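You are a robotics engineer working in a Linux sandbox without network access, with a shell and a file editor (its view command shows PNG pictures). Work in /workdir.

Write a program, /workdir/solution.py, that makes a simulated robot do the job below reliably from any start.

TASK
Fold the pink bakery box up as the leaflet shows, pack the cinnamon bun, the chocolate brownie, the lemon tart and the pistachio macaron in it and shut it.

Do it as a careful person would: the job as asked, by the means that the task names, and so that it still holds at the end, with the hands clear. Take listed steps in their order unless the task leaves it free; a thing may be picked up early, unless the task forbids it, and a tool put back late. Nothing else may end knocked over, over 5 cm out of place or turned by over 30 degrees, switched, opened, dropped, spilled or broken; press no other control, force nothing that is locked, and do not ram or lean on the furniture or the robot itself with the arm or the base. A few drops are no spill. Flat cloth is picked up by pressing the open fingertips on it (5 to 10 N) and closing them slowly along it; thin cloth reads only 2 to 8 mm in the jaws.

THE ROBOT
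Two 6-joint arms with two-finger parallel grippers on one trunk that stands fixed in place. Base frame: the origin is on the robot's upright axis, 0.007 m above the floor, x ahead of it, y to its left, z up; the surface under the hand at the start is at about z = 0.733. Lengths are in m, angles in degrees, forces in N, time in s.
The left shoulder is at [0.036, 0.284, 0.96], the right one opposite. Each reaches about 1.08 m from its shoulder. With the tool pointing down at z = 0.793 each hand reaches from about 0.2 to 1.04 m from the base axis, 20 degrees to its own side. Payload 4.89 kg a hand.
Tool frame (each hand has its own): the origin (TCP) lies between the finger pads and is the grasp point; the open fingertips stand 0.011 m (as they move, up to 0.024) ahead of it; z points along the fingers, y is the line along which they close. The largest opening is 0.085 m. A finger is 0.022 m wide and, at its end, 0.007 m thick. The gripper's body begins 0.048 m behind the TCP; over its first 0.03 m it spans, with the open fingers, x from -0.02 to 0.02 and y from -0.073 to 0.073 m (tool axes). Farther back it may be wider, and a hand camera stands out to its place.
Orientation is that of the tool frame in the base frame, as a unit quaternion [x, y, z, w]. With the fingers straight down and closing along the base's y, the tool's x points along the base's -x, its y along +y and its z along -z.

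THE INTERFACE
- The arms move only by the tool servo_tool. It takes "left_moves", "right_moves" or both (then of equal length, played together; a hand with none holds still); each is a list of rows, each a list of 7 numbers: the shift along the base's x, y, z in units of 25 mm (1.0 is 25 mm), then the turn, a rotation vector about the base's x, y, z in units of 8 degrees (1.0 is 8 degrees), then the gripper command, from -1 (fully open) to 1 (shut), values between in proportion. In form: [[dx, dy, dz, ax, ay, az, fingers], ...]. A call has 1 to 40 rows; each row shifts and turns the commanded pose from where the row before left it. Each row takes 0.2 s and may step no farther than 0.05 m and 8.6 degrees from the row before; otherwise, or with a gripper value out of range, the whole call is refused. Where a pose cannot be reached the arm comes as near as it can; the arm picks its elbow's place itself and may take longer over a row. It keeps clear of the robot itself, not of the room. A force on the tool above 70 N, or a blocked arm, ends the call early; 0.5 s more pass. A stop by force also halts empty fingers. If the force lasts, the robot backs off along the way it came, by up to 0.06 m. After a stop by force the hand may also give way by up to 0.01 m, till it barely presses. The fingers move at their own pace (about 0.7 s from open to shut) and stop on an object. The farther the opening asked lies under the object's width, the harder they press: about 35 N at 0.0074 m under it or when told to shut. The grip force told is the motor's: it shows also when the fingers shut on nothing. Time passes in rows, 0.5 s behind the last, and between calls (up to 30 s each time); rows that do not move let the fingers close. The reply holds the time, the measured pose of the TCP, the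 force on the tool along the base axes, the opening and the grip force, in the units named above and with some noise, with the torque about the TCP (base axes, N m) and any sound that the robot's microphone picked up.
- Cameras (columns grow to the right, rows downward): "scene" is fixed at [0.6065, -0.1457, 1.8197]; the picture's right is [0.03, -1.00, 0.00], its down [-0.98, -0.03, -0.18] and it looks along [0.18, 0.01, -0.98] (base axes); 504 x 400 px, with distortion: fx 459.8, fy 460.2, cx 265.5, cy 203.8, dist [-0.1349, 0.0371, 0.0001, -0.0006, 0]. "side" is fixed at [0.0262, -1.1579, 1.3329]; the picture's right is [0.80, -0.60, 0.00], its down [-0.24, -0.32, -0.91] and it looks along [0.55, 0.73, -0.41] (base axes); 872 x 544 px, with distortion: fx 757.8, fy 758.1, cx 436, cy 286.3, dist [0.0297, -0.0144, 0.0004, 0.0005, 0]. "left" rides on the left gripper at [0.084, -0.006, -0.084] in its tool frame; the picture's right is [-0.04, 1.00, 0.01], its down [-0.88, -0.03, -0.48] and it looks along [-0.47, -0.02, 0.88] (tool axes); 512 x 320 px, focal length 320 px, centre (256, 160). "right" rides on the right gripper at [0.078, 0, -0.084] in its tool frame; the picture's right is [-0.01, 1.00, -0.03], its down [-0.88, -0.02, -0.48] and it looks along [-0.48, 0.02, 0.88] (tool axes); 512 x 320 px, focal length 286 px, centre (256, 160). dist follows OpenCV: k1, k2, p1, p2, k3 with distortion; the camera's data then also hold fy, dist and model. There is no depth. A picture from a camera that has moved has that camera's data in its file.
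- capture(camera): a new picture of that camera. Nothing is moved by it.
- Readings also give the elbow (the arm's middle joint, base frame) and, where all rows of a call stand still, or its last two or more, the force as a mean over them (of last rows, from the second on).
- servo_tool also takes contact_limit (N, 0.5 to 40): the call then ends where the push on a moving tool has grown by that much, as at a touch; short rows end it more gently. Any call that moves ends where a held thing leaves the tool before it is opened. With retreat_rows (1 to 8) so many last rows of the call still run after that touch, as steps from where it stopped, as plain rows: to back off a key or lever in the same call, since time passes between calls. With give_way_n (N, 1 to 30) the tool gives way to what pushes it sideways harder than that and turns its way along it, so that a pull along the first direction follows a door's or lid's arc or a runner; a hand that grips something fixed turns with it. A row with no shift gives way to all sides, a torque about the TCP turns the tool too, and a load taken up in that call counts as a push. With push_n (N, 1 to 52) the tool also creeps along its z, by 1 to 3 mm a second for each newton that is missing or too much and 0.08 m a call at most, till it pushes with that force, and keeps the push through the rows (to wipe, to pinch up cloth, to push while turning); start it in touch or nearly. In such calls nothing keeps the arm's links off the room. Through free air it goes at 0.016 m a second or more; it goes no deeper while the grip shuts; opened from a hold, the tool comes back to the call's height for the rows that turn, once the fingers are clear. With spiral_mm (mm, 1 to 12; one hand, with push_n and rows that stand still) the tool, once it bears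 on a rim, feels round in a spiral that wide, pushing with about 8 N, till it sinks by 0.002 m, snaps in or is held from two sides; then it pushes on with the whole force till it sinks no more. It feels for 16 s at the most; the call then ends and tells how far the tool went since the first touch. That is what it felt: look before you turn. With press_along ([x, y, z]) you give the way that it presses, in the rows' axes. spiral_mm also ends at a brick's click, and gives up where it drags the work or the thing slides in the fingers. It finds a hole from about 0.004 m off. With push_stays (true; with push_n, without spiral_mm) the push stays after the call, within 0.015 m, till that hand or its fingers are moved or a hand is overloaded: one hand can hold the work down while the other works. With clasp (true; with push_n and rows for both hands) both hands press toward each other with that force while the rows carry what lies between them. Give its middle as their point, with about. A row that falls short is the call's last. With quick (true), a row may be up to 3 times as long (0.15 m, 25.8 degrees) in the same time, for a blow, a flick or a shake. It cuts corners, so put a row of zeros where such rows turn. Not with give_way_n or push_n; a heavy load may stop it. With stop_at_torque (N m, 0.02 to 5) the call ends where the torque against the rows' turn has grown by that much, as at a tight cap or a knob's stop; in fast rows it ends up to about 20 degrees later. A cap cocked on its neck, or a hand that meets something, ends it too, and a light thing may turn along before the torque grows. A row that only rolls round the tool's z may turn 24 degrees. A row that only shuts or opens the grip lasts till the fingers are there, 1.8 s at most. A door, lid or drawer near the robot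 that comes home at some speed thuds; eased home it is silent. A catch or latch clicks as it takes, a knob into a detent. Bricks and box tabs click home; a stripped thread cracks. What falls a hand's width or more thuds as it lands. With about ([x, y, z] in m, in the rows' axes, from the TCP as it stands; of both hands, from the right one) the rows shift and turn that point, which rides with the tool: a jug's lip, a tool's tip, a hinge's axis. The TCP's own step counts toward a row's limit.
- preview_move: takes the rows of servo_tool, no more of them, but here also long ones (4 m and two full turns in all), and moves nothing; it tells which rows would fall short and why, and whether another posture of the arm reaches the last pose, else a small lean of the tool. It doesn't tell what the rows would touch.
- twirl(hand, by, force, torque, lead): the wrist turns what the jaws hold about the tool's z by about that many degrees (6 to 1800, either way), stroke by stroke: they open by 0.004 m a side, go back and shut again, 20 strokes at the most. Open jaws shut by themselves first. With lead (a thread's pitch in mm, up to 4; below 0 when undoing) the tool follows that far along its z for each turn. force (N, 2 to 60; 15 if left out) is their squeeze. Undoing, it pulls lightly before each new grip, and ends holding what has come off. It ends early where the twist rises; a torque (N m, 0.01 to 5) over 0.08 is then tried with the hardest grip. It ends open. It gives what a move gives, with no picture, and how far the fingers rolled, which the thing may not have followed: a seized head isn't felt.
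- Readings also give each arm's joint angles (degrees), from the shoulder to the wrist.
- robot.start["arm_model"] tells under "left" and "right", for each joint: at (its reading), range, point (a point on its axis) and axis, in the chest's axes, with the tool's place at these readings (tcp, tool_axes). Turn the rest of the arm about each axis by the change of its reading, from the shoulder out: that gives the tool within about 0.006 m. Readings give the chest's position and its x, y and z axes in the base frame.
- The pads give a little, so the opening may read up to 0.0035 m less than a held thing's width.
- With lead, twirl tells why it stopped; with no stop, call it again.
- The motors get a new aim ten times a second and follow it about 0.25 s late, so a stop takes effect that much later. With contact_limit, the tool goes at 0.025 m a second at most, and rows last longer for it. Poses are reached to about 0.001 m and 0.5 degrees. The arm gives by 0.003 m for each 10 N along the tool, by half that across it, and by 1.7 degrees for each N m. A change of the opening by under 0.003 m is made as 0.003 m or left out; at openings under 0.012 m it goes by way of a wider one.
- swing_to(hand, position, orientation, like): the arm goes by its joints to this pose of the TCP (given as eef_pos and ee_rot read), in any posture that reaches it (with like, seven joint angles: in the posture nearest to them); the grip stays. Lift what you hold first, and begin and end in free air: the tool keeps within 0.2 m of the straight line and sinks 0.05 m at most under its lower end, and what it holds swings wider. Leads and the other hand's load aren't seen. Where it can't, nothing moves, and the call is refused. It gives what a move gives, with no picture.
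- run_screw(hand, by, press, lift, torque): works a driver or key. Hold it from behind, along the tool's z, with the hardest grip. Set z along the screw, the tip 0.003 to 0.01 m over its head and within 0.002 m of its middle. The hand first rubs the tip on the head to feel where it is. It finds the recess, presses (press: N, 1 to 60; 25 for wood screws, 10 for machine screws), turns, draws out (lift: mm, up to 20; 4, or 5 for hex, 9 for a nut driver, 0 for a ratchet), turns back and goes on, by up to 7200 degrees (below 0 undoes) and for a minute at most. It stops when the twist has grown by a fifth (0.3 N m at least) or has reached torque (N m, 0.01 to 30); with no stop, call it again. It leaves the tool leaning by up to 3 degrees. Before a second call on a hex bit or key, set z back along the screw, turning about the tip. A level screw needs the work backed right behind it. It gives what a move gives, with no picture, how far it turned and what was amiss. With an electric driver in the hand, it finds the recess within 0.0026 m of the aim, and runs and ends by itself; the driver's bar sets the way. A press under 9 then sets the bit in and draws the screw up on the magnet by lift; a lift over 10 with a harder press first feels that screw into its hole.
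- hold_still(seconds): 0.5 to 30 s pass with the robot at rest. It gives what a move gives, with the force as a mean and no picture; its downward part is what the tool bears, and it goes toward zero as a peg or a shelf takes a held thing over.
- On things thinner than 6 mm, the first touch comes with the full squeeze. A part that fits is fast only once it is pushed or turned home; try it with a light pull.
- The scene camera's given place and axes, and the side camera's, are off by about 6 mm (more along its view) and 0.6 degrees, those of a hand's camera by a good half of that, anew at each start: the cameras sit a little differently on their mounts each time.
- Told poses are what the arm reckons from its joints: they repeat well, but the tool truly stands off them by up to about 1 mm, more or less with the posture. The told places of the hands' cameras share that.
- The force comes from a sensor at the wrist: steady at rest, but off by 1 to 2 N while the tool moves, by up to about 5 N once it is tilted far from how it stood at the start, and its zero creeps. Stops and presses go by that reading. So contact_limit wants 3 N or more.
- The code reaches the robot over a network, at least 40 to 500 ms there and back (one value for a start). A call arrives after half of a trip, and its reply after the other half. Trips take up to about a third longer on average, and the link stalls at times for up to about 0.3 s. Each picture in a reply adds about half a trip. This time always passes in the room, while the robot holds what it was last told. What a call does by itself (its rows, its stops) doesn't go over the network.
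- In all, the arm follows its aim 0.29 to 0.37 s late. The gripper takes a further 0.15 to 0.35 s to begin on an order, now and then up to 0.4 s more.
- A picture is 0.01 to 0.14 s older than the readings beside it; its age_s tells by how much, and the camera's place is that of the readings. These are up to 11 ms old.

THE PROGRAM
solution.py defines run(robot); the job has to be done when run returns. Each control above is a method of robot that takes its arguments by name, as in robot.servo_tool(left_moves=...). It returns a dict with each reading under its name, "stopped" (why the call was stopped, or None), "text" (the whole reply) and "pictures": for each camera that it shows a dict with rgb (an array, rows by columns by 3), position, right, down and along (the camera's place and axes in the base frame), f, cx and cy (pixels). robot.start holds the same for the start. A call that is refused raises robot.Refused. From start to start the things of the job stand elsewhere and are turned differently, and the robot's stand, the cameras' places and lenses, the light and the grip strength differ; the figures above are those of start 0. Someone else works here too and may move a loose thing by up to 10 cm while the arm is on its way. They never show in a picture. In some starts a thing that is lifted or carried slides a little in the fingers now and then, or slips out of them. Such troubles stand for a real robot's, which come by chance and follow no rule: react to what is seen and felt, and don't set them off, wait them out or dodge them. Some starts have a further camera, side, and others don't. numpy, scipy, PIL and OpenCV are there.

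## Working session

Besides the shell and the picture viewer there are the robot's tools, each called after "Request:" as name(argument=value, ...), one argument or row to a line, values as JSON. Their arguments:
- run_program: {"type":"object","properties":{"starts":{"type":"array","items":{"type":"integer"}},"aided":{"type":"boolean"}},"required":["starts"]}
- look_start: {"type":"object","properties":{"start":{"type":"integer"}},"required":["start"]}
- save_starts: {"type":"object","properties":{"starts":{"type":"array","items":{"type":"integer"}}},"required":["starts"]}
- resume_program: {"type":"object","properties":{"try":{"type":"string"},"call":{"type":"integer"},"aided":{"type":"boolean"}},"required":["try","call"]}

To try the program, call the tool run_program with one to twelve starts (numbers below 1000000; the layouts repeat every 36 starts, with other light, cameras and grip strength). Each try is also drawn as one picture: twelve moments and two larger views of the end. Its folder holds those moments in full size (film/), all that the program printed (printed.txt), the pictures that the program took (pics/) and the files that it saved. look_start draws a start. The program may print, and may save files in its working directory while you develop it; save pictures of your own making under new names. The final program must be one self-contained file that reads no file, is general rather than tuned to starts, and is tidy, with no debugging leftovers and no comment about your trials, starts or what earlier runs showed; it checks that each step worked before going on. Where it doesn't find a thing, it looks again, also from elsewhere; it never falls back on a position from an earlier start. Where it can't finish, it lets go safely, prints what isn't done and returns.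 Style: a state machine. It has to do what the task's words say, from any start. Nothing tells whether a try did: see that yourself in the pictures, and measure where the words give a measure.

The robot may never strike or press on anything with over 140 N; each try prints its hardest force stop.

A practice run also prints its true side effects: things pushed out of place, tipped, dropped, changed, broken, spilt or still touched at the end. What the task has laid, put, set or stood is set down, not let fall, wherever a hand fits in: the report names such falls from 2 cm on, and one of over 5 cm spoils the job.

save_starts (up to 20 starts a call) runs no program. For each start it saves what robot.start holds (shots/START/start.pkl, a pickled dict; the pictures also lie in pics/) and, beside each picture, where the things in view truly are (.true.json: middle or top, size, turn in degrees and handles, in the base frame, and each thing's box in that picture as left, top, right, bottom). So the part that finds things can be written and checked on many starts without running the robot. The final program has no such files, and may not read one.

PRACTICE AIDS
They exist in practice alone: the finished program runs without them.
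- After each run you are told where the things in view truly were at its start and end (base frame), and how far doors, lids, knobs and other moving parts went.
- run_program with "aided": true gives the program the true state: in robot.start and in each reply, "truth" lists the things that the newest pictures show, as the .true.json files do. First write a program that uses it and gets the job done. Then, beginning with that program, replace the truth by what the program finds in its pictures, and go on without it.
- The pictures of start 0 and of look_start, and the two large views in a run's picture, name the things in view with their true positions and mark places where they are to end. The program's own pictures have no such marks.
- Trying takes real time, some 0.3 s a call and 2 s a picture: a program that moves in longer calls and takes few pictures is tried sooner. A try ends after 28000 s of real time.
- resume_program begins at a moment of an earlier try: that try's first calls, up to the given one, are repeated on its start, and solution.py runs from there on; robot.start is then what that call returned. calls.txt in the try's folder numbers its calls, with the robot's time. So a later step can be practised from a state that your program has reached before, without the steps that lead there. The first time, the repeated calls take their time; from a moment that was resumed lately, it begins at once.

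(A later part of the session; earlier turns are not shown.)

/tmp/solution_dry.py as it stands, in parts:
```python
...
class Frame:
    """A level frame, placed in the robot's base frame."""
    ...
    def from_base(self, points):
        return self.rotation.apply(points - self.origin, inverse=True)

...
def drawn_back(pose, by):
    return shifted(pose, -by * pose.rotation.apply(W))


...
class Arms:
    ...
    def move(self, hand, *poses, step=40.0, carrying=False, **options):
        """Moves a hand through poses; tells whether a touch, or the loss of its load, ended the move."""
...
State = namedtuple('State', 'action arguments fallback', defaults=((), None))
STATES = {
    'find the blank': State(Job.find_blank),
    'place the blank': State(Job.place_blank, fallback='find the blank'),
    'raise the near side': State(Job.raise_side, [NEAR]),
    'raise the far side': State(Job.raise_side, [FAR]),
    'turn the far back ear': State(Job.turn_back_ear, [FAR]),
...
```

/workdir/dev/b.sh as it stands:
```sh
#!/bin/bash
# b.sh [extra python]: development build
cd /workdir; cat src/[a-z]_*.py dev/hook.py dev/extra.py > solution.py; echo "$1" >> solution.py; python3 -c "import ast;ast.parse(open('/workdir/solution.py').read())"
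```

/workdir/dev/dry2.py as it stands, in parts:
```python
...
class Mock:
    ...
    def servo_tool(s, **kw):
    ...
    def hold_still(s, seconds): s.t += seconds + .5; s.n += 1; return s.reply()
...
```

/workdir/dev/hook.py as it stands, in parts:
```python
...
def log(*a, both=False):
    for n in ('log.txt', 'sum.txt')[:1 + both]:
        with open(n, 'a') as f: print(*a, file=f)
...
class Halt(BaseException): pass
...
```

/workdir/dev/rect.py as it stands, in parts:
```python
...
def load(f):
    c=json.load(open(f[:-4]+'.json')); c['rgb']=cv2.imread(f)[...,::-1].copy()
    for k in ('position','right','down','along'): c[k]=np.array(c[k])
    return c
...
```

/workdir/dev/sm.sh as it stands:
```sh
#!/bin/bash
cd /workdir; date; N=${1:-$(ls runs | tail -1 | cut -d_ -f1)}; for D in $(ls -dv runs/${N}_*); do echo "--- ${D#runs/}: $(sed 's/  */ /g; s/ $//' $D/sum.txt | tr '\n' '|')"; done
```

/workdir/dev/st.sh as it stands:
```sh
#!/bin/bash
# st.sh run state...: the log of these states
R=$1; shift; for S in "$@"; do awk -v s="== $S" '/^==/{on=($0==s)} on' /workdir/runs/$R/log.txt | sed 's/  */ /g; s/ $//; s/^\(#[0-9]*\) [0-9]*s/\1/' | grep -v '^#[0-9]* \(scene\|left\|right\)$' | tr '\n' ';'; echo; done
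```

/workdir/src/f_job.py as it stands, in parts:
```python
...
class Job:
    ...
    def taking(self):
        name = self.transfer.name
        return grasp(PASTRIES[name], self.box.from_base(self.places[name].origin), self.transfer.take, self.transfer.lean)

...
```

```bash
cd /workdir && dev/sm.sh
```

```text
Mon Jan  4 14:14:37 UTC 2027
--- 043_start2: find_blank#0 [0,-4,-10 0 0]|place_blank#5 [0,-1,0 -1 0]|raise_near_side#25 ~79 [-1,1,0 1 0] RS80|raise_far_side#52 ~82 [-1,2,0 0 0] LS81|turn_far_back_ear#75 ~86 [0,1,0 0 0] LBE86 LS75|turn_near_back_ear#82 ~87 RS74 RBE88|turn_far_front_ear#89 ~86 [-2,-1,0 0 0] LS82 LFE86|turn_near_front_ear#103 ~89 [0,-2,0 0 0] RFE86 RS80|raise_front#117 FAILED the finger did not meet the card's edge [1,-5,0 0 0] IW9 WT12|raise_front#150 ~26 [0,0,0 0 0] FW24|roll_front#201 [0,0,1 0 1] RFE90 RS92 IW116 FW90 WT63 LS92 LFE90|lock_front#223 [1,0,0 1 0] RS89 IW97 WT83|place_tray#234 [-1,0,1 0 0]|square_far_back_ear#239 ~97 [-1,-1,1 0 0] LBE97|square_near_back_ear#246 ~94 [-1,0,1 0 0] RBE95|raise_back#253 ~40 [-1,0,1 1 0] LID5|bend_near_wing#263 ~37 [-2,-1,0 1 0] RW39|bend_far_wing#274 ~54 [-2,-1,0 0 0] LW54|bend_flap#285 ~121 FAILED the fold stands at 121 degrees instead of 50 [-2,2,0 0 0] FLAP49|bend_flap#304 ~50 [-2,-1,0 0 0] BW32|lay_lid_flat#318 ~-0 [-3,-2,0 0 0] LID2|crease_near_wing#324 ~91 [-3,-1,0 0 0] RW91|crease_far_wing#333 58% ~96 [-3,2,0 0 0] LW91|raise_lid#342 ~38 [-4,-3,4 0 1] IW100 WT81 LID7|find_pastries#352 [-6,0,0 0 0] BW37|choose_pastry#363 bun l0 m15 0.70(0,-1)|pick_pastry_up#366 g47/2.6|pack_pastry#376 55% 0.69(1,0) bun(-34,-36,17)|choose_pastry#384 tart l-12 m14 0.77(1,-1)|pick_pastry_up#387 FAILED the fingers met something beside the lemon tart g74/0.1 tart(8,335,22)|find_pastries#392|choose_pastry#397 tart l-12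 m14 0.81(1,-1)|pick_pastry_up#400 g42/2.9|pack_pastry#416 54% 0.77(3,-1) [-6,0,0 -1 0] tart(32,-37,14)|choose_pastry#424 brownie r30 m13 0.80(1,1)|pick_pastry_up#429 g36/3.2 brownie(-64,308,24)|pack_pastry#447 60% 0.79(1,4) [-2,0,0 0 0] BW26 RW87 brownie(37,35,16)|choose_pastry#455 macaron l-12 m7 0.63(3,2)|pick_pastry_up#460 g45/3.2|pack_pastry#467 49% 0.42(1,0) FAILED the pistachio macaron is not seen in the tray [-6,0,0 0 0] macaron(-40,33,16)|
--- 043_start5: find_blank#0 [-9,-9,15 1 0]|place_blank#5 [1,0,0 0 0]|raise_near_side#21 ~79 [-1,0,0 0 0] RS80|raise_far_side#49 ~81 [-1,1,0 0 0] LS80|turn_far_back_ear#72 ~86 [0,0,0 1 0] LS74 LBE86|turn_near_back_ear#79 ~86 [0,-1,0 0 0] RS74 RBE87|turn_far_front_ear#86 ~85 [-2,-1,0 -1 0] LS81 LFE84|turn_near_front_ear#100 ~89 [2,-1,0 0 0] RS80 RFE86|raise_front#114 ~26 [0,0,0 0 0] FW25 WT12 IW9|roll_front#140 [1,-2,0 0 0] RS92 RFE90 FW90 WT63 IW117 LS92 LFE90|lock_front#161 [2,-1,1 0 0] RS89 WT83 IW97 LS89|place_tray#172 [1,-2,1 0 0]|square_far_back_ear#177 ~92 [2,-1,1 -1 0] LBE95|square_near_back_ear#184 ~96 [0,-1,0 0 0] RBE97|raise_back#191 ~38 [2,-1,0 0 0] LID5|bend_near_wing#201 ~43 [2,-2,0 -1 0] RW43|bend_far_wing#212 ~59 [1,0,0 0 0] LW48|bend_flap#223 ~91 FAILED the fold stands at 91 degrees instead of 50 [1,0,0 -1 0] FLAP49|bend_flap#242 ~39 [1,0,0 0 0] BW30 LID2 FLAP38|lay_lid_flat#256 ~1 [1,-1,0 0 0]|crease_near_wing#262 53% ~99 [3,1,0 0 0] BW-0 RW90|crease_far_wing#271 ~88 [2,-1,0 0 0] LW88|raise_lid#280 ~39 [0,-1,3 0 1] LID7|find_pastries#290 [-3,-2,0 0 0] BW38 WT80|choose_pastry#301 bun r12 m15 0.59(0,0)|pick_pastry_up#306 g36/12.9|pack_pastry#321 FAILED the cinnamon bun has slipped out of the jaws bun(-20,249,35)t1|find_pastries#325 FAILED the cinnamon bun is nowhere to be seen [0,-2,0 0 0] bun(-387,457,-716)t90|find_pastries#339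 FAILED the cinnamon bun is nowhere to be seen [1,-4,0 0 0]|
--- 043_start9: find_blank#0 [-9,-8,-2 1 0]|place_blank#5 [1,0,0 0 0]|raise_near_side#25 ~79 [1,-1,0 1 0] RS79|raise_far_side#52 ~81 [0,0,0 0 0] LS81|turn_far_back_ear#75 ~86 [1,-2,0 0 0] LBE86 LS74|turn_near_back_ear#82 ~88 [2,-1,0 0 0] RBE87 RS73|turn_far_front_ear#89 ~86 [-2,-2,0 -1 0] LS81 LFE86|turn_near_front_ear#103 ~95 [1,-1,0 0 0] RS79 RFE86|raise_front#117 ~29 FW26 WT14 IW7|roll_front#139 [2,-1,0 0 0] RS92 RFE90 LS92 FW90 WT66 IW114 LFE90|lock_front#163 [4,-1,0 0 0] RS89 LS89 WT81 IW99|place_tray#173 [2,-2,0 0 0]|square_far_back_ear#178 ~92 [2,-1,0 0 0] LBE94|square_near_back_ear#185 ~97 [3,0,0 0 0] RBE98|raise_back#192 ~37 [2,-2,0 0 0] LID5|bend_near_wing#202 ~43 [2,-1,0 1 0] RW41|bend_far_wing#213 ~57 [1,-2,0 0 0] LID3 LW58|bend_flap#224 ~46 LID6 FLAP49|lay_lid_flat#236 ~0 [1,-2,0 1 0] LID2|crease_near_wing#242 ~94 [2,-1,0 0 0] RW91|crease_far_wing#251 ~93 [2,-2,0 0 0] LW94|raise_lid#260 ~36 [1,-3,1 0 0] LID7|find_pastries#270 [1,-2,0 0 0] BW38|choose_pastry#281 bun r12 m15 0.58(-2,-1)|pick_pastry_up#286 g43/2.8|pack_pastry#302 0.70(-1,1) [1,-1,0 0 0] bun(36,-36,17)|choose_pastry#310 macaron r12 m12 0.67(-3,0)|pick_pastry_up#313 g50/5.4|pack_pastry#317 FAILED the pistachio macaron has slipped out of the jaws macaron(-41,252,25)|find_pastries#321|choose_pastry#326 macaron r30 m12 0.68(-1,-2)|pick_pastry_up#331 g49/3.1|pack_pastry#335 0.59(-1,0) BW27 macaron(33,38,16)|choose_pastry#343 tart r22 m8 0.63(-1,-2)|pick_pastry_up#346 g43/3.0|pack_pastry#357 FAILED the lemon tart has slipped out of the jaws tart(0,179,17)t22|find_pastries#362 [1,-2,0 0 0]|choose_pastry#367 tart r0 m14 0.69(3,-1)|pick_pastry_up#372 g42/4.2 tart(-3,177,18)t21 board(5,248,6)|pack_pastry#388 0.68(0,0) [1,-1,0 0 0] tart(-38,-36,13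)|choose_pastry#396 brownie l30 m-6 0.80(1,2)|pick_pastry_up#401 g43/2.7|pack_pastry#411 0.82(1,-1) [1,0,0 0 0] brownie(-33,37,15)|choose_pastry#419|check_contents#419 [1,-1,0 0 0]|shut_lid#428 ~92 [1,2,0 0 0] RBE90 BW88 LID92 FLAP87|
--- 043_start24: find_blank#0 [3,-2,12 0 0]|place_blank#5 [1,-1,0 0 0]|raise_near_side#25 ~78 [0,-1,0 0 0] RS78|raise_far_side#54 ~81 [0,0,0 0 0] LS80|turn_far_back_ear#77 ~87 [1,-1,0 0 0] LBE87 LS75|turn_near_back_ear#84 ~87 [1,0,0 0 0] RBE87 RS71|turn_far_front_ear#91 ~85 [-2,-2,0 -1 0] LS81 LFE84|turn_near_front_ear#105 ~88 [1,-1,0 1 0] RS78 RFE85|raise_front#119 ~29 [1,0,0 0 0] IW8 FW27 WT11|roll_front#143 [1,-1,0 -1 0] RS92 RFE90 IW116 FW90 WT64 LS92 LFE90|lock_front#164 [3,0,0 -1 0] RS89 IW97 WT84 LS89|place_tray#175 [-2,-2,1 1 0]|square_far_back_ear#180 ~96 [0,-1,1 0 0] LBE97|square_near_back_ear#187 ~94 [-1,-1,1 1 0] RBE96|raise_back#194 ~39 [-1,2,1 0 1] LID5|bend_near_wing#204 58% ~44 [-2,-3,0 0 0] RW45|bend_far_wing#215 ~59 LW58|bend_flap#226 ~49 [-1,-2,0 0 0] FLAP50|lay_lid_flat#237 ~0 [-3,-2,0 1 0] LID2|crease_near_wing#243 52% ~84 [-4,-2,0 1 0] RW90|crease_far_wing#252 ~93 [0,-2,0 0 0] LW94|raise_lid#261 59% ~37 [0,-2,2 0 1] LID7|find_pastries#271 [0,-1,0 0 0] BW38|choose_pastry#282 tart r-12 m15 0.90(2,-1)|pick_pastry_up#287 g42/3.6|pack_pastry#299 0.87(1,1) tart(32,-34,13)|choose_pastry#307 bun r0 m15 0.65(-1,1)|pick_pastry_up#310 g42/3.0|pack_pastry#329 0.67(1,1) bun(-32,-35,17)|choose_pastry#337 macaron r30 m13 0.58(0,-1)|pick_pastry_up#340 g46/6.4|pack_pastry#347 52% 0.55(1,1) [-7,-1,0 0 0] BW34 macaron(27,35,16)|choose_pastry#355 brownie r12 m9 0.85(0,-1)|pick_pastry_up#358 g32/4.7 brownie(-93,216,25)|pack_pastry#379 0.76(2,2) [-5,-1,0 0 0] brownie(-35,38,16)|choose_pastry#387|check_contents#387 [0,-1,0 0 0]|shut_lid#394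 ~78 FAILED the fold stands at 78 degrees instead of 92 [0,1,0 -1 0] RBE89 BW90 LID79 FLAP89|shut_lid#424 56% ~86 [1,1,0 1 0] BW52 LID54 WT81 LBE92 FLAP26 bun(-31,-33,17) brownie(-29,42,16) tart(33,-32,13) macaron(34,38,16)|
--- 043_start28: find_blank#0 [-4,-13,2 1 0]|place_blank#5 [1,-1,0 0 0]|raise_near_side#33 ~79 RS78|raise_far_side#61 ~82 [0,-1,0 -1 0] LS81|turn_far_back_ear#85 ~86 [1,0,0 0 0] LBE87 LS74|turn_near_back_ear#92 ~87 RBE88 RS73|turn_far_front_ear#99 ~84 [-4,-2,1 -1 0] LS81 LFE84|turn_near_front_ear#113 ~87 [0,-1,0 0 0] RS79 RFE85|raise_front#127 ~30 [1,0,0 0 0] FW28 WT11 IW9|roll_front#149 [3,1,0 0 0] RS90 RFE90 FW90 WT66 LS88 IW114 LFE90|lock_front#171 [4,0,0 0 0] WT83 IW98|place_tray#181 [2,-2,0 0 0]|square_far_back_ear#186 ~92 LBE95|square_near_back_ear#193 ~95 [1,-1,0 0 0] RBE97|raise_back#200 ~36 [2,-3,0 0 0] LID5|bend_near_wing#210 ~46 [2,-1,0 1 0] RW44|bend_far_wing#221 ~57 [1,-3,0 0 0] LW58|bend_flap#232 ~51 [1,-1,0 0 0] FLAP49|lay_lid_flat#244 ~1 [1,-2,0 0 0] LID2|crease_near_wing#250 52% ~77 FAILED the fold stands at 77 degrees instead of 97 [2,-1,0 0 0] RW90|crease_near_wing#266 ~98 [1,-2,0 0 0] RW97|crease_far_wing#278 ~97 [1,0,0 -1 0] LW94|raise_lid#287 ~38 [-1,-3,4 0 1] LID7|find_pastries#297 [1,0,0 -1 0] BW37 WT79|choose_pastry#308 bun l-12 m15 0.77(-2,0)|pick_pastry_up#311 g39/11.7|pack_pastry#321 FAILED the cinnamon bun has slipped out of the jaws|find_pastries#325 [1,-1,0 -1 0] bun(-112,328,24)|choose_pastry#330 macaron l-12 m15 0.66(-3,1)|pick_pastry_up#333 g49/4.1|pack_pastry#338 0.70(1,-1) [0,0,0 -1 0] macaron(34,-36,16)|choose_pastry#346 bun l0 m14 0.71(0,-1)|pick_pastry_up#349 g41/13.3|pack_pastry#358 FAILED the cinnamon bun has slipped out of the jaws bun(-114,328,32)|find_pastries#362 [1,-1,0 -1 0] bun(-159,323,24)|choose_pastry#367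 tart l12 m14 0.80(0,-1)|pick_pastry_up#370 g45/2.8|pack_pastry#382 0.82(0,-1) [1,0,0 -1 0] tart(-34,-34,13)|choose_pastry#390 brownie l30 m13 0.84(0,0)|pick_pastry_up#393 g41/2.6|pack_pastry#405 0.88(2,0) [-1,0,0 0 0] brownie(33,37,15)|choose_pastry#413 bun l22 m13 0.67(-1,0)|pick_pastry_up#416 g42/2.6|pack_pastry#428 0.78(-1,-1) [1,0,0 -1 0] bun(-32,36,16)|choose_pastry#436|check_contents#436 59% [-2,-2,0 0 0]|shut_lid#445 59% ~92 [0,-6,0 0 0] RBE89 BW90 LID56 FLAP29 bun(-34,32,16) brownie(33,33,15) tart(-34,-40,13) macaron(35,-41,16)|
--- 043_start34: find_blank#0 [-1,-19,8 0 0]|place_blank#5 [0,0,0 -1 0]|raise_near_side#29 ~78 [0,0,0 0 0] RS79|raise_far_side#58 ~80 LS80|turn_far_back_ear#83 ~85 [1,-1,0 0 0] LBE86 LS74|turn_near_back_ear#90 ~87 [0,-1,0 0 0] RBE88 RS73|turn_far_front_ear#97 ~88 [-3,-2,0 -2 0] LS80 LFE87|turn_near_front_ear#111 ~86 [1,-2,0 0 0] RFE84 RS79|raise_front#125 ~25 [0,-1,0 -1 0] IW16 FW23 WT7|roll_front#151 FAILED the rolled wall is not between the jaws [1,-8,0 -1 0] RBE94 RFE90 RS92 IW100 LBE91 LS92 FW65 WT20 LFE90|roll_front#180 [1,0,0 -2 0] RBE86 IW118 LBE83 FW90 WT62|lock_front#195 [5,0,0 0 0] IW98 WT83|place_tray#206 [1,-1,0 0 0]|square_far_back_ear#211 ~95 LBE96|square_near_back_ear#218 ~95 [0,-1,0 0 0] RBE97|raise_back#225 ~38 [1,-1,0 0 0] LID5|bend_near_wing#235 ~40 [0,0,0 0 0] RW42|bend_far_wing#247 ~55 [1,-3,0 0 0] LW57|bend_flap#259 ~48 [1,-1,0 0 0] FLAP49|lay_lid_flat#271 ~0 LID2|crease_near_wing#277 ~94 [0,-8,0 0 0] RW91|crease_far_wing#286 ~93 [1,-1,0 0 0] LW94|raise_lid#295 ~40 [0,-1,1 0 0] LID6|find_pastries#305 [2,-4,0 0 0] BW38|choose_pastry#316 tart r12 m15 0.46(-3,0) FAILED the lemon tart is not where it was seen|find_pastries#324 [1,-3,0 0 0]|choose_pastry#329 tart r12 m15 0.46(-4,0) FAILED the lemon tart is not where it was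 seen|find_pastries#337|choose_pastry#342 tart r12 m15 0.46(-3,-1) FAILED the lemon tart is not where it was seen|
```

```bash
cd /workdir && for r in 5 28 24 9 2; do echo "-- $r"; awk '/^==/{on=($0~/pick_pastry|pack_pastry/); if(on) printf "\n%s ", substr($2,1,4)} on&&/ g[0-9]/{for(i=1;i<=NF;i++) if($i~/^g[0-9]/) printf "%s ", substr($i,2); if($0~/STOP/) printf "STOP "} on&&/stop:/{printf "%s", $0}' runs/043_start$r/log.txt; echo; done; grep -n "" runs/043_start5/calls.txt | sed -n '309,326p' | cut -c1-260
```

```text
-- 5

pick 73/0 73/0 56/0 54/0 52/0 50/0 48/0 46/1 46/1 45/1 44/2    stop: stopped in row 4 (right hand): the held thing left the tool; the comma43/2 STOP 43/2 42/2 36/13 36/12.9 
pack    stop: stopped in row 2 (right hand): the held thing left the tool; the comma41/1 STOP 41/1 85/0 
-- 28

pick 72/0 72/0 57/0 54/0 52/0 50/0 48/0 46/1 46/1 39/12 39/11.7 
pack    stop: stopped in row 1 (left hand): the held thing left the tool; the comman45/0 STOP 45/1 85/0 
pick 67/0 67/0 51/0 49/1 49/4 49/4.1 
pack 49/4 49/4 49/4 49/4 STOP 61/0 61/0 85/0 
pick 74/0 74/0 56/0 54/0 52/0 50/0 48/0 46/1 41/13 41/13.3 
pack    stop: stopped in row 1 (left hand): the held thing left the tool; the comman46/0 STOP 46/1 85/0 
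pick 73/0 73/0 57/0 55/0 53/0 51/0 50/1 48/0    stop: stopped in row 4 (left hand): the held thing left the tool; the comman47/3 STOP    stop: stopped in row 4 (left hand): the held thing left the tool; the comman48/3 STOP 47/1 45/3 45/2.8 
pack 45/3 45/2 45/2 45/3 58/0 58/0 85/0 
pick 68/0 68/0 50/0 49/0 46/0 45/2 44/1 42/2    stop: stopped in row 4 (left hand): the held thing left the tool; the comman42/2 STOP 42/2 42/1 41/3 41/2.6 
pack 41/3 41/3 41/3 41/2 STOP 52/0 52/0 84/0 
pick 72/0 72/0 57/0 54/0 52/0 50/0 49/0 46/0 44/1 44/2 43/2 42/3 42/2.6 
pack 42/2 42/2 42/2 42/2 STOP 54/0 54/0 85/0 
-- 24

pick 72/0 72/0 57/0 55/0 54/0 50/0 50/0 47/1 46/1 46/1 44/2 42/4 42/3.6 
pack 42/3 42/4 42/3 42/3 STOP 56/0 56/0 85/0 
pick 73/0 73/0 56/0 55/0 52/1 52/1 50/2 50/2    stop: stopped in row 4 (right hand): the held thing left the tool; the comma48/1 STOP 48/2    stop: stopped in row 4 (right hand): the held thing left the tool; the comma48/1 STOP 48/1    stop: stopped in row 4 (right hand): the held thing left the tool; the comma48/4 STOP 46/2    stop: stopped in row 4 (right hand): the held thing left the tool; the comma47/0 STOP    stop: stopped in row 4 (right hand): the held thing left the tool; the comma46/1 STOP 46/2 45/2 42/3 42/3.0 
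pack 42/3 42/3 42/3 42/3 STOP 56/0 56/0 85/0 
pick 66/0 66/0 51/0 48/0 46/0 46/2 46/6 46/6.4 
pack 46/6 46/7 46/6 46/7 57/0 57/0 83/0 
pick 68/0 68/0 50/0 49/0 47/1 46/1 45/2 44/2 43/2    stop: stopped in row 4 (right hand): the held thing left the tool; the comma42/0 STOP 42/1 40/2    stop: stopped in row 4 (right hand): the held thing left the tool; the comma40/1 STOP 40/0 38/1 38/1    stop: stopped in row 4 (right hand): the held thing left the tool; the comma37/0 STOP 36/0 35/1 34/2 32/5 32/4.7 
pack 32/5 32/4 32/4 32/4 STOP 46/0 46/0 85/0 
-- 9

pick 72/0 72/0 57/0 54/0 52/0 50/0    stop: stopped in row 4 (right hand): the held thing left the tool; the comma46/1 STOP 47/1 46/2    stop: stopped in row 4 (right hand): the held thing left the tool; the comma47/1 STOP 46/1    stop: stopped in row 4 (right hand): the held thing left the tool; the comma46/1 STOP 45/1    stop: stopped in row 4 (right hand): the held thing left the tool; the comma45/0 STOP 44/2 43/3 43/2.8 
pack 42/3 42/2 42/2 43/2 STOP 57/0 57/0 85/0 
pick 66/0 66/0 50/0 50/5 50/5.4 
pack    stop: stopped in row 6 (right hand): the held thing left the tool; the comma48/0 STOP 48/0 83/0 
pick 67/0 67/0 51/0 49/3 49/3.1 
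pack 49/4 49/3 49/3 49/3 STOP 61/0 61/0 84/0 
pick 74/0 74/0 57/0 55/0 53/0 52/0 50/0 47/1 46/1 45/2 43/3 43/3.0 
pack 43/3    stop: stopped in row 9 (right hand): the held thing left the tool; the comma42/0 STOP 45/0 83/0 
pick 73/0 73/0 58/2 56/0 55/1 53/1 52/1 52/1 50/1 50/1 48/2 46/2 46/1    stop: stopped in row 4 (right hand): the held thing left the tool; the comma46/1 STOP    stop: stopped in row 4 (right hand): the held thing left the tool; the comma44/1 STOP 42/4 42/4.2 
pack 42/2 42/3 42/3 42/3 STOP 58/0 58/0 85/0 
pick 67/0 67/0 50/0 48/0 46/1 46/1    stop: stopped in row 4 (left hand): the held thing left the tool; the comman46/2 STOP 45/1    stop: stopped in row 4 (left hand): the held thing left the tool; the comman43/2 STOP 43/3 43/2.7 
pack 43/2 43/2 43/2 43/2 STOP 57/0 57/0 85/0 
-- 2

pick 71/0 71/0 56/0 54/0 52/0    stop: stopped in row 4 (left hand): the held thing left the tool; the comman50/1 STOP 50/0 49/2 48/2 47/3 47/2.6 
pack 47/2 47/2 47/2 47/2 STOP 60/0 60/0 85/0 
pick 73/0 74/0 STOP 74/0.1 73/0 84/0 
pick 72/0 72/0 58/0 55/0 53/0 51/0 50/0    stop: stopped in row 4 (left hand): the held thing left the tool; the comman48/1 STOP    stop: stopped in row 4 (left hand): the held thing left the tool; the comman48/1 STOP 46/2 46/1    stop: stopped in row 4 (left hand): the held thing left the tool; the comman46/1 STOP 40/0 44/2 43/2 42/3 42/2.9 
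pack 42/3 42/2 42/3 42/2 54/0 54/0 85/0 
pick 66/0 66/0 51/0 48/0 47/0 45/1 44/1    stop: stopped in row 4 (right hand): the held thing left the tool; the comma42/0 STOP 43/2 42/1    stop: stopped in row 4 (right hand): the held thing left the tool; the comma41/1 STOP 41/2 40/2 39/2    stop: stopped in row 4 (right hand): the held thing left the tool; the comma39/2 STOP 38/2    stop: stopped in row 4 (right hand): the held thing left the tool; the comma38/0 STOP 36/3 36/3.2 
pack 36/3 36/3 36/3 36/3 STOP 49/0 49/0 83/0 
pick 67/0 67/0 50/0 49/0 47/0 45/2 45/3 45/3.2 
pack 45/4 45/3 45/3 45/4 STOP 56/0 56/0 85/0 
309:309 802.6 s servo_tool
310:310 804.8 s servo_tool
311:311 807.0 s servo_tool
312:312 809.2 s servo_tool
313:313 811.4 s servo_tool
314:314 813.4 s servo_tool
315:315 816.2 s servo_tool
316:316 818.1 s servo_tool
317:317 820.1 s servo_tool
318:318 822.6 s servo_tool
319:319 824.9 s servo_tool
320:320 826.8 s servo_tool
321:321 829.4 s servo_tool
322:322 830.2 s servo_tool
323:323 831.8 s servo_tool
324:324 836.8 s servo_tool
325:325 836.9 s capture
326:326 837.5 s capture
```

```bash
cd /workdir && cat > dev/extra.py <<'EOF'
def _exp(s):
    A, name, hand = s.arms, s.transfer.name, s.transfer.hand
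    around = s.taking()._replace(gap=72); A.move(hand, drawn_back(around, 42)._replace(rows=3)); A.move(hand, around, step=3, contact_limit=3)
    R = s.robot.robot
    def go(*gs):
        t = R_last[0]; r = R.servo_tool(**{hand + '_moves': [[0] * 6 + [1 - 2 * g / 85] for g in gs]}); R_last[0] = r['clock']
        return f"{r[hand + '_finger_gap'] * 1000:.1f}/{r[hand + '_finger_force']:.1f}" + ('!' if r['stopped'] else '')
    def hs():
        r = R.hold_still(seconds=0.5); return f"{r[hand + '_finger_gap'] * 1000:.1f}/{r[hand + '_finger_force']:.1f}"
    R_last = [0]
    for g0 in (57, 56, 55):
        go(66)
        log('mono', ' | '.join(f'{g:.0f}: {go(g)} {hs()} {go(g)} {go(g, g, g)}' for g in np.arange(g0, 39, -3.05)), both=True)
    go(66)
    log('sep', ' | '.join(f'{g}: {go(g + 5)} {go(g)} {hs()} {hs()}' for g in np.arange(48, 40, -1)), both=True)
    go(66)
    log('joint', ' | '.join(f'{g}: {go(g + 5, g)} {hs()} {hs()}' for g in np.arange(48, 40, -1)), both=True)
    go(66)
    log('small', ' | '.join(f'{g}: {go(g)} {hs()}' for g in np.arange(54, 40, -1)), both=True)
    raise Halt()
STATES['pick the pastry up'] = State(_exp)
EOF
dev/b.sh "RESUME=('043_start28',311)"
```

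```text
(no output)
```

Request:
resume_program(
  try="043_start28",
  call=311,
  aided=true,
)

```text
start 28: the program ran to its end; ended at 1148 s after 164 calls; force stops 0; side effects: bake bun is still touched; picture: runs/044_start28/film.png
truly, at the start (base frame, m): pink bakery box middle [0.792, -0.009, 0.747], turned -171.0 degrees; cinnamon bun middle [0.802, 0.385, 0.77], turned -39.0 degrees; pink bakery box inside top [0.793, -0.011, 0.749], turned -171.0 degrees; chocolate brownie middle [0.682, 0.326, 0.77], turned 64.0 degrees; lemon tart middle [0.752, 0.312, 0.767], turned 94.0 degrees; pistachio macaron middle [0.638, 0.249, 0.77], turned -77.0 degrees; pink bakery box right back ear middle [0.698, -0.142, 0.747], turned to 0.0 degrees (shut 90.0, open 0.0); pink bakery box right side middle [0.68, -0.026, 0.747], turned to 0.0 degrees (shut 90.0, open 0.0); pink bakery box right lid wing middle [0.726, -0.256, 0.747], turned to 0.0 degrees (shut 90.0, open 0.0); pink bakery box back wall middle [0.81, -0.126, 0.747], turned to -0.0 degrees (shut 90.0, open 0.0); pink bakery box right front ear middle [0.663, 0.09, 0.747], turned to -0.0 degrees (shut 90.0, open 0.0); walnut serving board middle [0.715, 0.328, 0.751], turned 118.0 degrees; pink bakery box lid middle [0.827, -0.238, 0.747], turned to 0.0 degrees (shut 90.0, open 0.0); pink bakery box front wall middle [0.775, 0.108, 0.747], turned to -0.0 degrees (shut 90.0, open 0.0); pink bakery box wall top middle [0.77, 0.138, 0.747], turned to -0.0 degrees (shut 90.0, open 0.0); dish cloth middle [0.647, 0.767, 0.907], its own corners [[0.554, 0.815, 0.907], [0.556, 0.811, 0.908], [0.702, 0.85, 0.908], [0.701, 0.851, 0.907]], 52% lying open
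truly, at the end (base frame, m): pink bakery box middle [0.797, 0.028, 0.747], turned 169.0 degrees; cinnamon bun middle [0.801, 0.386, 0.77], turned -37.0 degrees; pink bakery box inside top [0.796, 0.026, 0.749], turned 169.0 degrees; chocolate brownie middle [0.682, 0.326, 0.77], turned 64.0 degrees; lemon tart middle [0.752, 0.312, 0.767], turned 94.0 degrees; pistachio macaron middle [0.638, 0.249, 0.77], turned -77.0 degrees; walnut serving board middle [0.715, 0.328, 0.751], turned 118.0 degrees; pink bakery box right front ear middle [0.756, 0.126, 0.775], turned to 89.6 degrees (shut 90.0, open 0.0); pink bakery box front wall middle [0.814, 0.118, 0.774], turned to 89.6 degrees (shut 90.0, open 0.0); pink bakery box wall top middle [0.813, 0.115, 0.801], turned to 79.2 degrees (shut 90.0, open 0.0); pink bakery box inner wall middle [0.812, 0.111, 0.776], turned to 99.9 degrees (shut 90.0, open 0.0); leg and post board middle [0.805, 0.425, 0.515], turned -75.0 degrees; rack leg middle [0.7, 0.341, 0.516], turned -75.0 degrees; pink bakery box left front ear middle [0.87, 0.104, 0.775], turned to 89.6 degrees (shut 90.0, open 0.0); pink bakery box right side middle [0.711, 0.044, 0.774], turned to 88.8 degrees (shut 90.0, open 0.0); treat cup middle [0.792, 0.132, 0.514], turned -75.0 degrees
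truly, parts that move: pink bakery box right back ear turns from 90 (shut) to 0 (open) degrees: 0 at the start, 0 to 163.3 on the way, 96.8 at the end; pink bakery box right side turns from 90 (shut) to 0 (open) degrees: 0 at the start, 0 to 132.1 on the way, 88.8 at the end; pink bakery box right lid wing turns from 90 (shut) to 0 (open) degrees: 0 at the start, 0 to 162.3 on the way, 97.2 at the end; pink bakery box back wall turns from 90 (shut) to 0 (open) degrees: -0 at the start, -0.4 to 37.4 on the way, 37.4 at the end; pink bakery box right front ear turns from 90 (shut) to 0 (open) degrees: -0 at the start, -0 to 153.9 on the way, 89.6 at the end; pink bakery box lid turns from 90 (shut) to 0 (open) degrees: 0 at the start, -1.4 to 20.5 on the way, 6.9 at the end; pink bakery box front wall turns from 90 (shut) to 0 (open) degrees: -0 at the start, -0 to 90.2 on the way, 89.6 at the end; pink bakery box wall top turns from 90 (shut) to 0 (open) degrees: -0 at the start, -0.2 to 82.9 on the way, 79.2 at the end
```

```bash
cd /workdir; cat runs/044*/sum.txt
```

```text
mono 57: 57.7/0.0 57.7/0.1 57.7/0.0 57.7/0.1 | 54: 54.2/0.0 54.2/0.0 54.2/0.0 54.2/0.1 | 51: 51.5/0.0 51.5/0.1 51.5/0.1 51.5/0.1 | 48: 48.4/0.0 48.4/0.1 48.4/0.0 48.4/0.2 | 45: 44.9/1.5 44.9/1.2 44.9/1.4 44.9/1.3 | 42: 42.9/2.4 42.9/2.7 42.9/2.9 42.9/2.6
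mono 56: 56.6/0.1 56.6/0.1 56.6/0.0 56.6/0.1 | 53: 53.4/0.0 53.4/0.1 53.4/0.1 53.4/0.1 | 50: 50.3/0.0 50.3/0.0 50.3/0.1 50.3/0.0 | 47: 46.8/1.1 46.8/0.9 46.8/0.9 46.8/0.5 | 44: 45.2/1.1! 44.9/0.8 44.9/0.3 44.9/0.8 | 41: 41.0/3.0 41.0/2.8 41.0/3.1 41.0/3.0
mono 55: 55.0/0.1 55.0/0.1 55.0/0.0 55.0/0.1 | 52: 51.5/0.1 51.5/0.0 51.5/0.0 51.5/0.1 | 49: 48.8/0.1 48.8/0.0 48.8/0.1 48.8/0.1 | 46: 46.0/0.7 46.0/0.1 46.0/0.5 46.0/0.9 | 43: 42.9/1.6 42.9/1.9 42.9/2.1 42.9/2.0 | 40: 41.0/3.1 41.0/3.1 41.0/2.9 41.0/2.8
sep 48: 53.4/0.1 48.8/0.0 48.8/0.0 48.8/0.0 | 47: 52.6/0.1 47.6/0.1 47.6/0.0 47.6/0.0 | 46: 51.5/0.0 46.8/0.3 46.8/0.3 46.8/0.6 | 45: 49.5/0.0 45.2/1.0 45.2/1.0 45.2/0.5 | 44: 49.1/0.0 44.5/0.4 44.5/1.6 44.5/1.1 | 43: 48.4/0.0 42.1/12.8 44.5/3.6 43.7/3.3 | 42: 47.2/0.0 42.9/1.2 42.9/1.0 42.9/0.4 | 41: 46.4/0.0 41.3/2.8 41.3/2.0 41.3/2.1
joint 48: 48.0/0.1 48.0/0.0 48.0/0.0 | 47: 46.8/0.1 46.8/0.2 46.8/0.1 | 46: 46.0/0.0 46.0/0.1 46.0/0.0 | 45: 45.6/0.2 45.2/1.0 45.6/0.9 | 44: 44.9/1.1 44.9/0.9 44.9/0.5 | 43: 43.3/0.8 43.3/0.9 43.3/0.7 | 42: 42.9/1.3 42.9/1.4 42.9/1.1 | 41: 41.7/2.0 41.7/2.4 41.7/1.8
small 54: 54.2/0.0 54.2/0.0 | 53: 54.2/0.2 54.2/0.1 | 52: 51.1/0.1 51.1/0.1 | 51: 51.1/0.0 51.1/0.1 | 50: 51.1/0.1 51.1/0.1 | 49: 48.4/0.0 48.4/0.0 | 48: 48.4/0.0 48.4/0.0 | 47: 48.4/0.1 48.4/0.0 | 46: 45.6/0.2 45.6/0.3 | 45: 45.6/0.3 45.6/0.2 | 44: 45.2/2.5 44.9/0.8 | 43: 43.3/0.9! 43.3/1.1 | 42: 43.3/0.4 43.3/0.9 | 41: 41.0/1.3 41.0/2.0
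```

```bash
cd /workdir && : > dev/extra.py && python3 dev/pk.py a 3 0.9 043_start2:294,bend_flap@right 043_start28:crease_near_wing@right,crease_far_wing@right,shut_lid 043_start24:shut_lid 043_start9:shut_lid@left; dev/st.sh 043_start28 shut_lid; dev/st.sh 043_start24 shut_lid
```

```text
== shut_lid;#446 L(0,82,160) F(0,-1,2) g0/22 [-2,-2,0 0 0];#447 L(0,82,73) F(0,-2,2) g0/22;#448 L(0,82,62) F(0,0,12) g0/20;#449 R(-1,-290,262) F(0,2,0) g0/22;#450 R(-1,-288,67) F(0,3,0) g0/22;#451 R(0,-103,198) F(0,1,0) g0/22 LID13;#452 R(-1,32,119) F(0,1,1) g0/20 LID63;#453 L(-2,93,74) F(0,-1,2) g0/23;#454 L(1,99,110) F(-1,-1,2) g0/23 FLAP54;#455 R(0,-105,39) F(0,1,-1) g0/20 BW91;#456 L(1,98,104) F(-1,1,3) g0/23 LID65 FLAP63;#457 L(0,94,95) F(1,1,3) g0/23 [-3,-3,0 0 0] FLAP76;#458 L(1,90,90) F(0,1,3) g0/22 LID67 FLAP86;#459 L(1,87,82) F(-1,2,3) g0/23 [-2,-2,0 0 0] LID69 FLAP95;#460 L(1,88,71) F(0,1,3) g0/23 LID73;#461 L(1,90,62) F(0,2,4) g0/23 LID75;#462 L(1,92,56) F(0,0,3) g0/23;#463 R(0,23,91) F(-3,-2,10) g0/20 [-3,-9,0 1 0] LID79 FLAP80 bun(-36,29,16) brownie(30,31,15) tart(-36,-43,13) macaron(33,-43,16);#464 L(1,142,125) F(0,-1,1) g0/22 LID81 FLAP54;#465 R(-1,26,77) F(0,1,0) g0/20 LID84;#466 R(-1,27,71) F(0,2,2) g0/20 LID87 FLAP46;#467 R(-1,27,66) F(-1,2,8) g0/20 LID88 FLAP27;#468 R(-1,27,65) F(-2,1,10) g0/20 FLAP16;#469 FLAP13;#470 R(0,27,152) F(0,2,-1) g0/22 LID62 FLAP29;#471 R(-1,27,152) F(0,2,0) g0/22;#472 R(-287,-617,261) F(0,1,-1) g85/0;#473 L(-80,30,166) F(-1,0,0) g85/0 RBE89 LID56; locate -2,-3,0 0.7 share 0.59 [0,-6,0 0 0];#476 L(-77,34,166) F(-1,0,1) g85/0 [0,-6,0 0 0];#477 L(-445,226,263) F(0,-1,0) g85/0;shut_lid#445 59% ~92 [0,-6,0 0 0] RBE89 BW90 LID56 FLAP29 bun(-34,32,16) brownie(33,33,15) tart(-34,-40,13) macaron(35,-41,16);
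== shut_lid;#395 L(0,82,160) F(1,0,-2) g0/30 [0,-1,0 0 0];#396 L(0,82,73) F(1,0,-1) g0/31;#397 L(1,82,62) F(3,2,13) g0/31 [0,-2,0 0 0];#398 R(1,-289,264) F(0,1,1) g0/31;#399 R(1,-287,69) F(0,1,1) g0/31;#400 R(1,-103,201) F(0,1,1) g0/32 LID12;#401 R(1,33,121) F(1,0,2) g0/30 LID62;#402 L(0,93,69) F(1,1,-2) g0/31;#403 L(1,100,110) F(0,2,-1) g0/30 FLAP57;#404 R(1,-103,42) F(0,-1,2) g0/32 [0,-1,0 0 0] BW91;#405 L(1,98,103) F(0,2,-1) g0/31 LID64 FLAP66;#406 L(1,95,96) F(0,2,-1) g0/31 FLAP77;#407 L(0,91,90) F(1,3,0) g0/31 LID67 FLAP87;#408 L(0,88,82) F(1,4,0) g0/31 LID68 FLAP96;#409 L(0,88,71) F(0,3,-1) g0/31 LID72 FLAP97;#410 L(0,90,61) F(0,2,0) g0/31 LID75;#411 L(0,92,55) F(1,1,-1) g0/31 FLAP95;#412 R(1,25,91) F(-1,-3,8) g0/31 [0,-2,0 0 0] LID79 FLAP90;#413 L(0,142,126) F(1,0,-2) g0/31;#414 R(2,25,90) F(-4,-5,22) g0/31;#415;#416 R(1,28,155) F(0,1,1) g0/32 [0,-1,0 0 0];#417 R(1,28,155) F(0,1,1) g0/31;#418 R(-308,-248,277) F(2,1,0) g85/0;#419 L(-80,31,166) F(-1,1,-1) g85/0 RBE89; locate 0,-2,0 0.2 share 0.71 [0,1,0 -1 0]; FAILED the fold stands at 78 degrees instead of 92;shut_lid#394 ~78 FAILED the fold stands at 78 degrees instead of 92 [0,1,0 -1 0] RBE89 BW90 LID79 FLAP89;#422 L(-80,33,166) F(-1,1,-2) g85/0 [0,1,0 -1 0];#423 L(-495,585,274) F(0,0,-1) g85/0 BW86;== shut_lid;#425 L(-1,82,159) F(1,1,-1) g0/32 [-5,0,0 0 0];#426 L(0,83,74) F(1,2,0) g0/32 [-4,-2,0 0 0] bun(-36,-37,17) brownie(-34,37,16) tart(27,-35,13) macaron(29,34,16);#427 L(1,85,54) F(2,5,11) g0/31 [-4,-8,0 0 0] bun(-36,-41,17) brownie(-34,33,16) tart(27,-39,13) macaron(30,30,16);#428 R(1,-290,265) F(0,1,1) g0/30;#429 R(1,-287,70) F(0,0,2) g0/30;#430 R(0,-102,202) F(1,0,1) g0/30;#431 R(1,33,121) F(0,1,1) g0/30;#432 L(-2,95,62) F(2,0,-1) g0/32;#433 L(1,99,110) F(1,1,-1) g0/32;#434 R(2,-108,49) F(-3,-7,16) g0/31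 BW90 LID52 LBE91 FLAP54;#435 L(0,98,103) F(1,1,-2) g0/32 RBE92 LBE92;#436 L(1,94,96) F(1,1,-2) g0/32 [-4,-7,0 0 0];#437 L(0,89,90) F(0,1,-1) g0/32;#438 L(1,86,82) F(1,1,-2) g0/31;#439 L(1,88,71) F(1,1,-1) g0/32;#440 L(1,90,61) F(0,1,-1) g0/31 [-3,-6,0 0 0];#441 L(1,92,56) F(1,1,-1) g0/32;#442 R(3,17,101) F(-3,-24,27) g0/31 [-3,5,0 0 0] LID66 FLAP50 bun(-35,-29,17) brownie(-32,45,16) tart(28,-28,13) macaron(31,42,16);#443 L(0,142,126) F(1,1,-2) g0/32 [-4,6,0 1 0] LID75 FLAP26;#444 R(2,27,81) F(1,0,2) g0/30 LID79;#445 R(1,28,74) F(1,1,3) g0/31 LID82;#446 R(1,28,66) F(0,1,2) g0/31 LID87;#447 R(1,28,65) F(-1,1,7) g0/31 FLAP23;#448 FLAP20;#449 R(1,28,156) F(1,1,1) g0/30 LID59 FLAP26;#450 R(1,28,156) F(1,1,1) g0/31;#451 R(-311,-248,277) F(2,1,1) g85/0;#452 L(-79,30,166) F(-1,1,-1) g85/0 RBE89 LID54; locate -5,5,0 0.3 share 0.56 [1,1,0 1 0];#455 L(-74,25,165) F(-1,1,-1) g85/0 [1,1,0 1 0];#456 L(-494,578,274) F(0,1,-1) g85/0 BW52;shut_lid#424 56% ~86 [1,1,0 1 0] BW52 LID54 WT81 LBE92 FLAP26 bun(-31,-33,17) brownie(-29,42,16) tart(33,-32,13) macaron(34,38,16);
```

View /workdir/v/a.png

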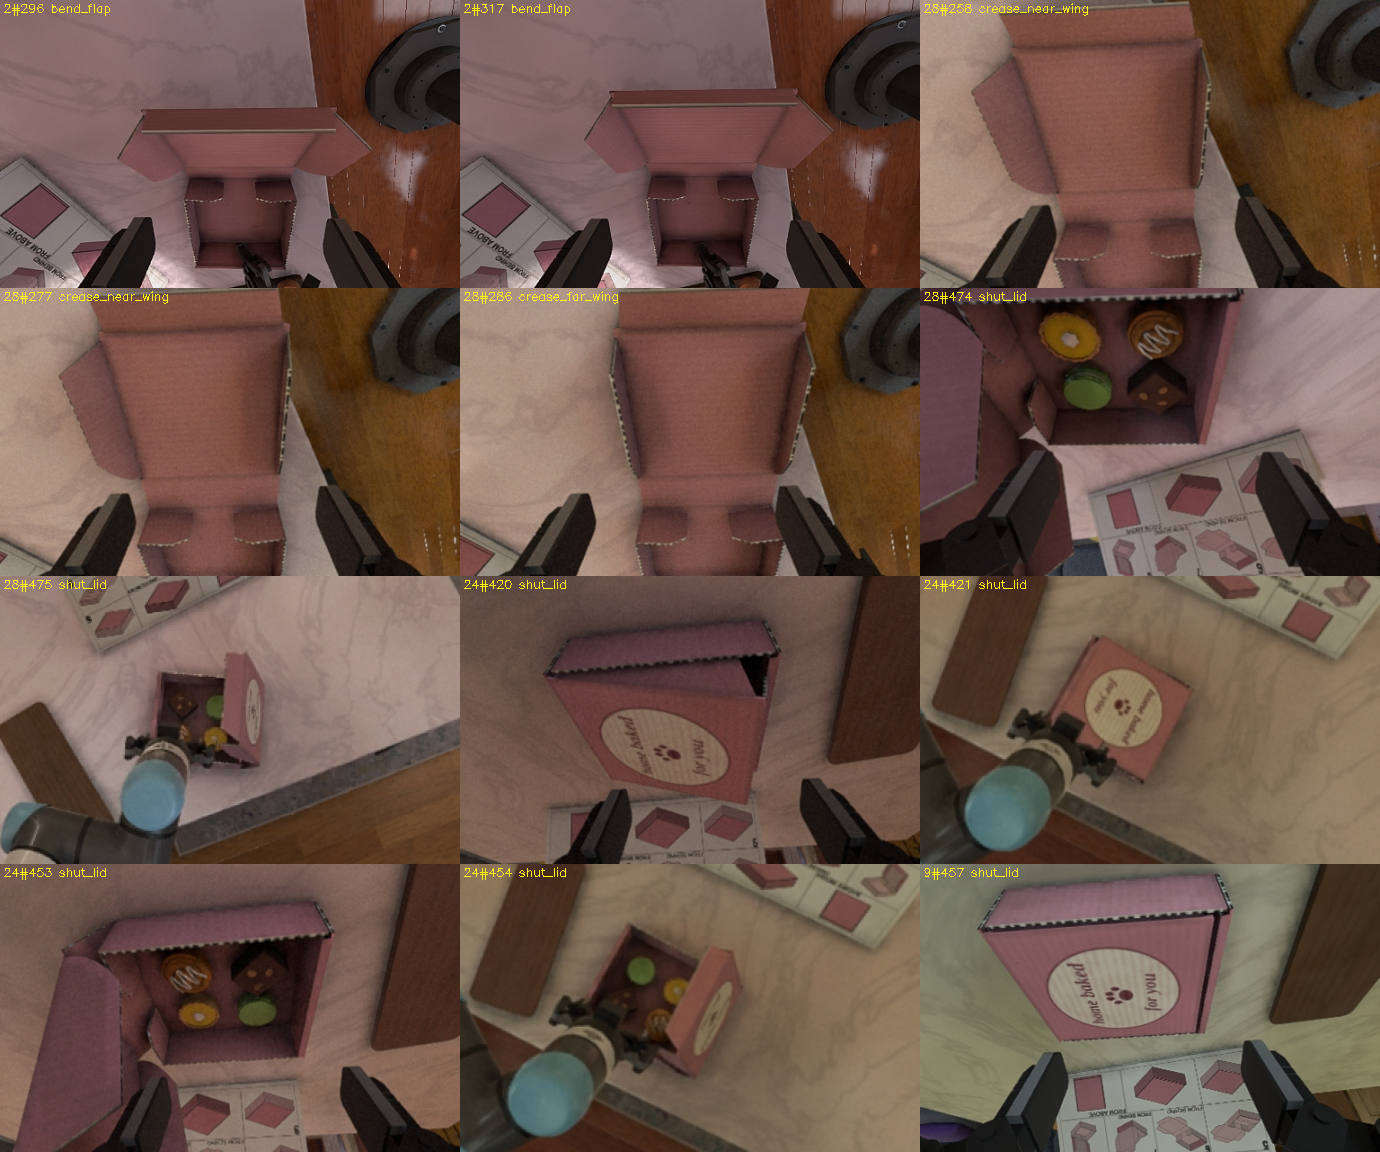

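```bash
cd /workdir && cat > dev/S.py <<'EOF'
import sys,glob,pickle,os,numpy as np,cv2
exec(''.join(open(f).read() for f in sorted(glob.glob('/workdir/src/[a-z]_*.py'))))
np.set_printoptions(precision=1,suppress=True,linewidth=200)
def pk(run,n): return pickle.load(open(glob.glob(f'/workdir/runs/{run}/v{n:03d}_*.pkl')[0],'rb'))
def true_box(T,z=None):
    b=T['pink bakery box']; return Frame(np.array(b['centre'])*1000-[0,0,1.5],b['yaw']%360-180)
EOF
cd dev && python3 - <<'EOF'
from S import *
for r,n in (('043_start24',420),('043_start9',457),('043_start24',24)):
    d=pk(r,n); B=true_box(d['T']); print(r,n)
    for k,t in d['T'].items():
        if 'now' in t and ('lid' in k or 'wall' in k): print('  ',k[16:],B.from_base(np.array(t['centre'])*1000),t['now'],t.get('size'))
ims=[np.array(pk(r,n)['picture']['rgb'])[y:y+150,x:x+150,::-1] for r,n,x,y in (('043_start24',420,230,30),('043_start9',457,230,0))]
cv2.imwrite('../v/a.png',cv2.resize(np.uint8(np.clip(np.hstack(ims)*1.9,0,255)),None,fx=3.5,fy=3.5,interpolation=cv2.INTER_CUBIC))
EOF
```

```text
043_start24 420
   right lid wing [-81.3  -3.4  57.5] 90.1 None
   back wall [  0.5 -91.2  28.5] 90.5 None
   lid [  0.5 -11.2  76.5] 78.7 None
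   inner wall [-0.2 85.1 29.5] 97.9 None
   front wall [ 0.2 92.4 28.5] 89.5 None
   wall top [ 0.1 88.3 54.5] 81.3 None
   left lid wing [81.5 -1.7 57.5] 93.8 None
   lid flap [ 0.4 78.1 77.5] 89.4 None
043_start9 457
   right lid wing [-81.9  -3.3  33.5] 89.9 None
   back wall [ -0.1 -92.2  28.5] 87.6 None
   lid [-0.1 -7.3 54.5] 92.4 None
   front wall [ 0.1 92.2 28.5] 89.6 None
   left lid wing [80.8 -4.2 33.5] 93.3 None
   wall top [-0.  89.  55.5] 79.1 None
   lid flap [ 0.1 80.8 32.5] 87.3 None
   inner wall [ 0.  84.9 29.5] 100.0 None
043_start24 24
   right lid wing [-102.5 -234.9    1.5] 0.0 None
   back wall [  -0.5 -118.5    1.5] -0.0 None
   lid [   0.1 -230.8    1.5] 0.0 None
   inner wall [ -0.9 178.1   1.5] -0.0 None
   front wall [ -0.5 118.4   1.5] 0.2 None
   wall top [ -0.3 148.8   1.5] -0.0 None
   left lid wing [ 103.  -234.8    1.5] 0.0 None
   lid flap [   0.1 -339.2    1.5] 0.0 None
```

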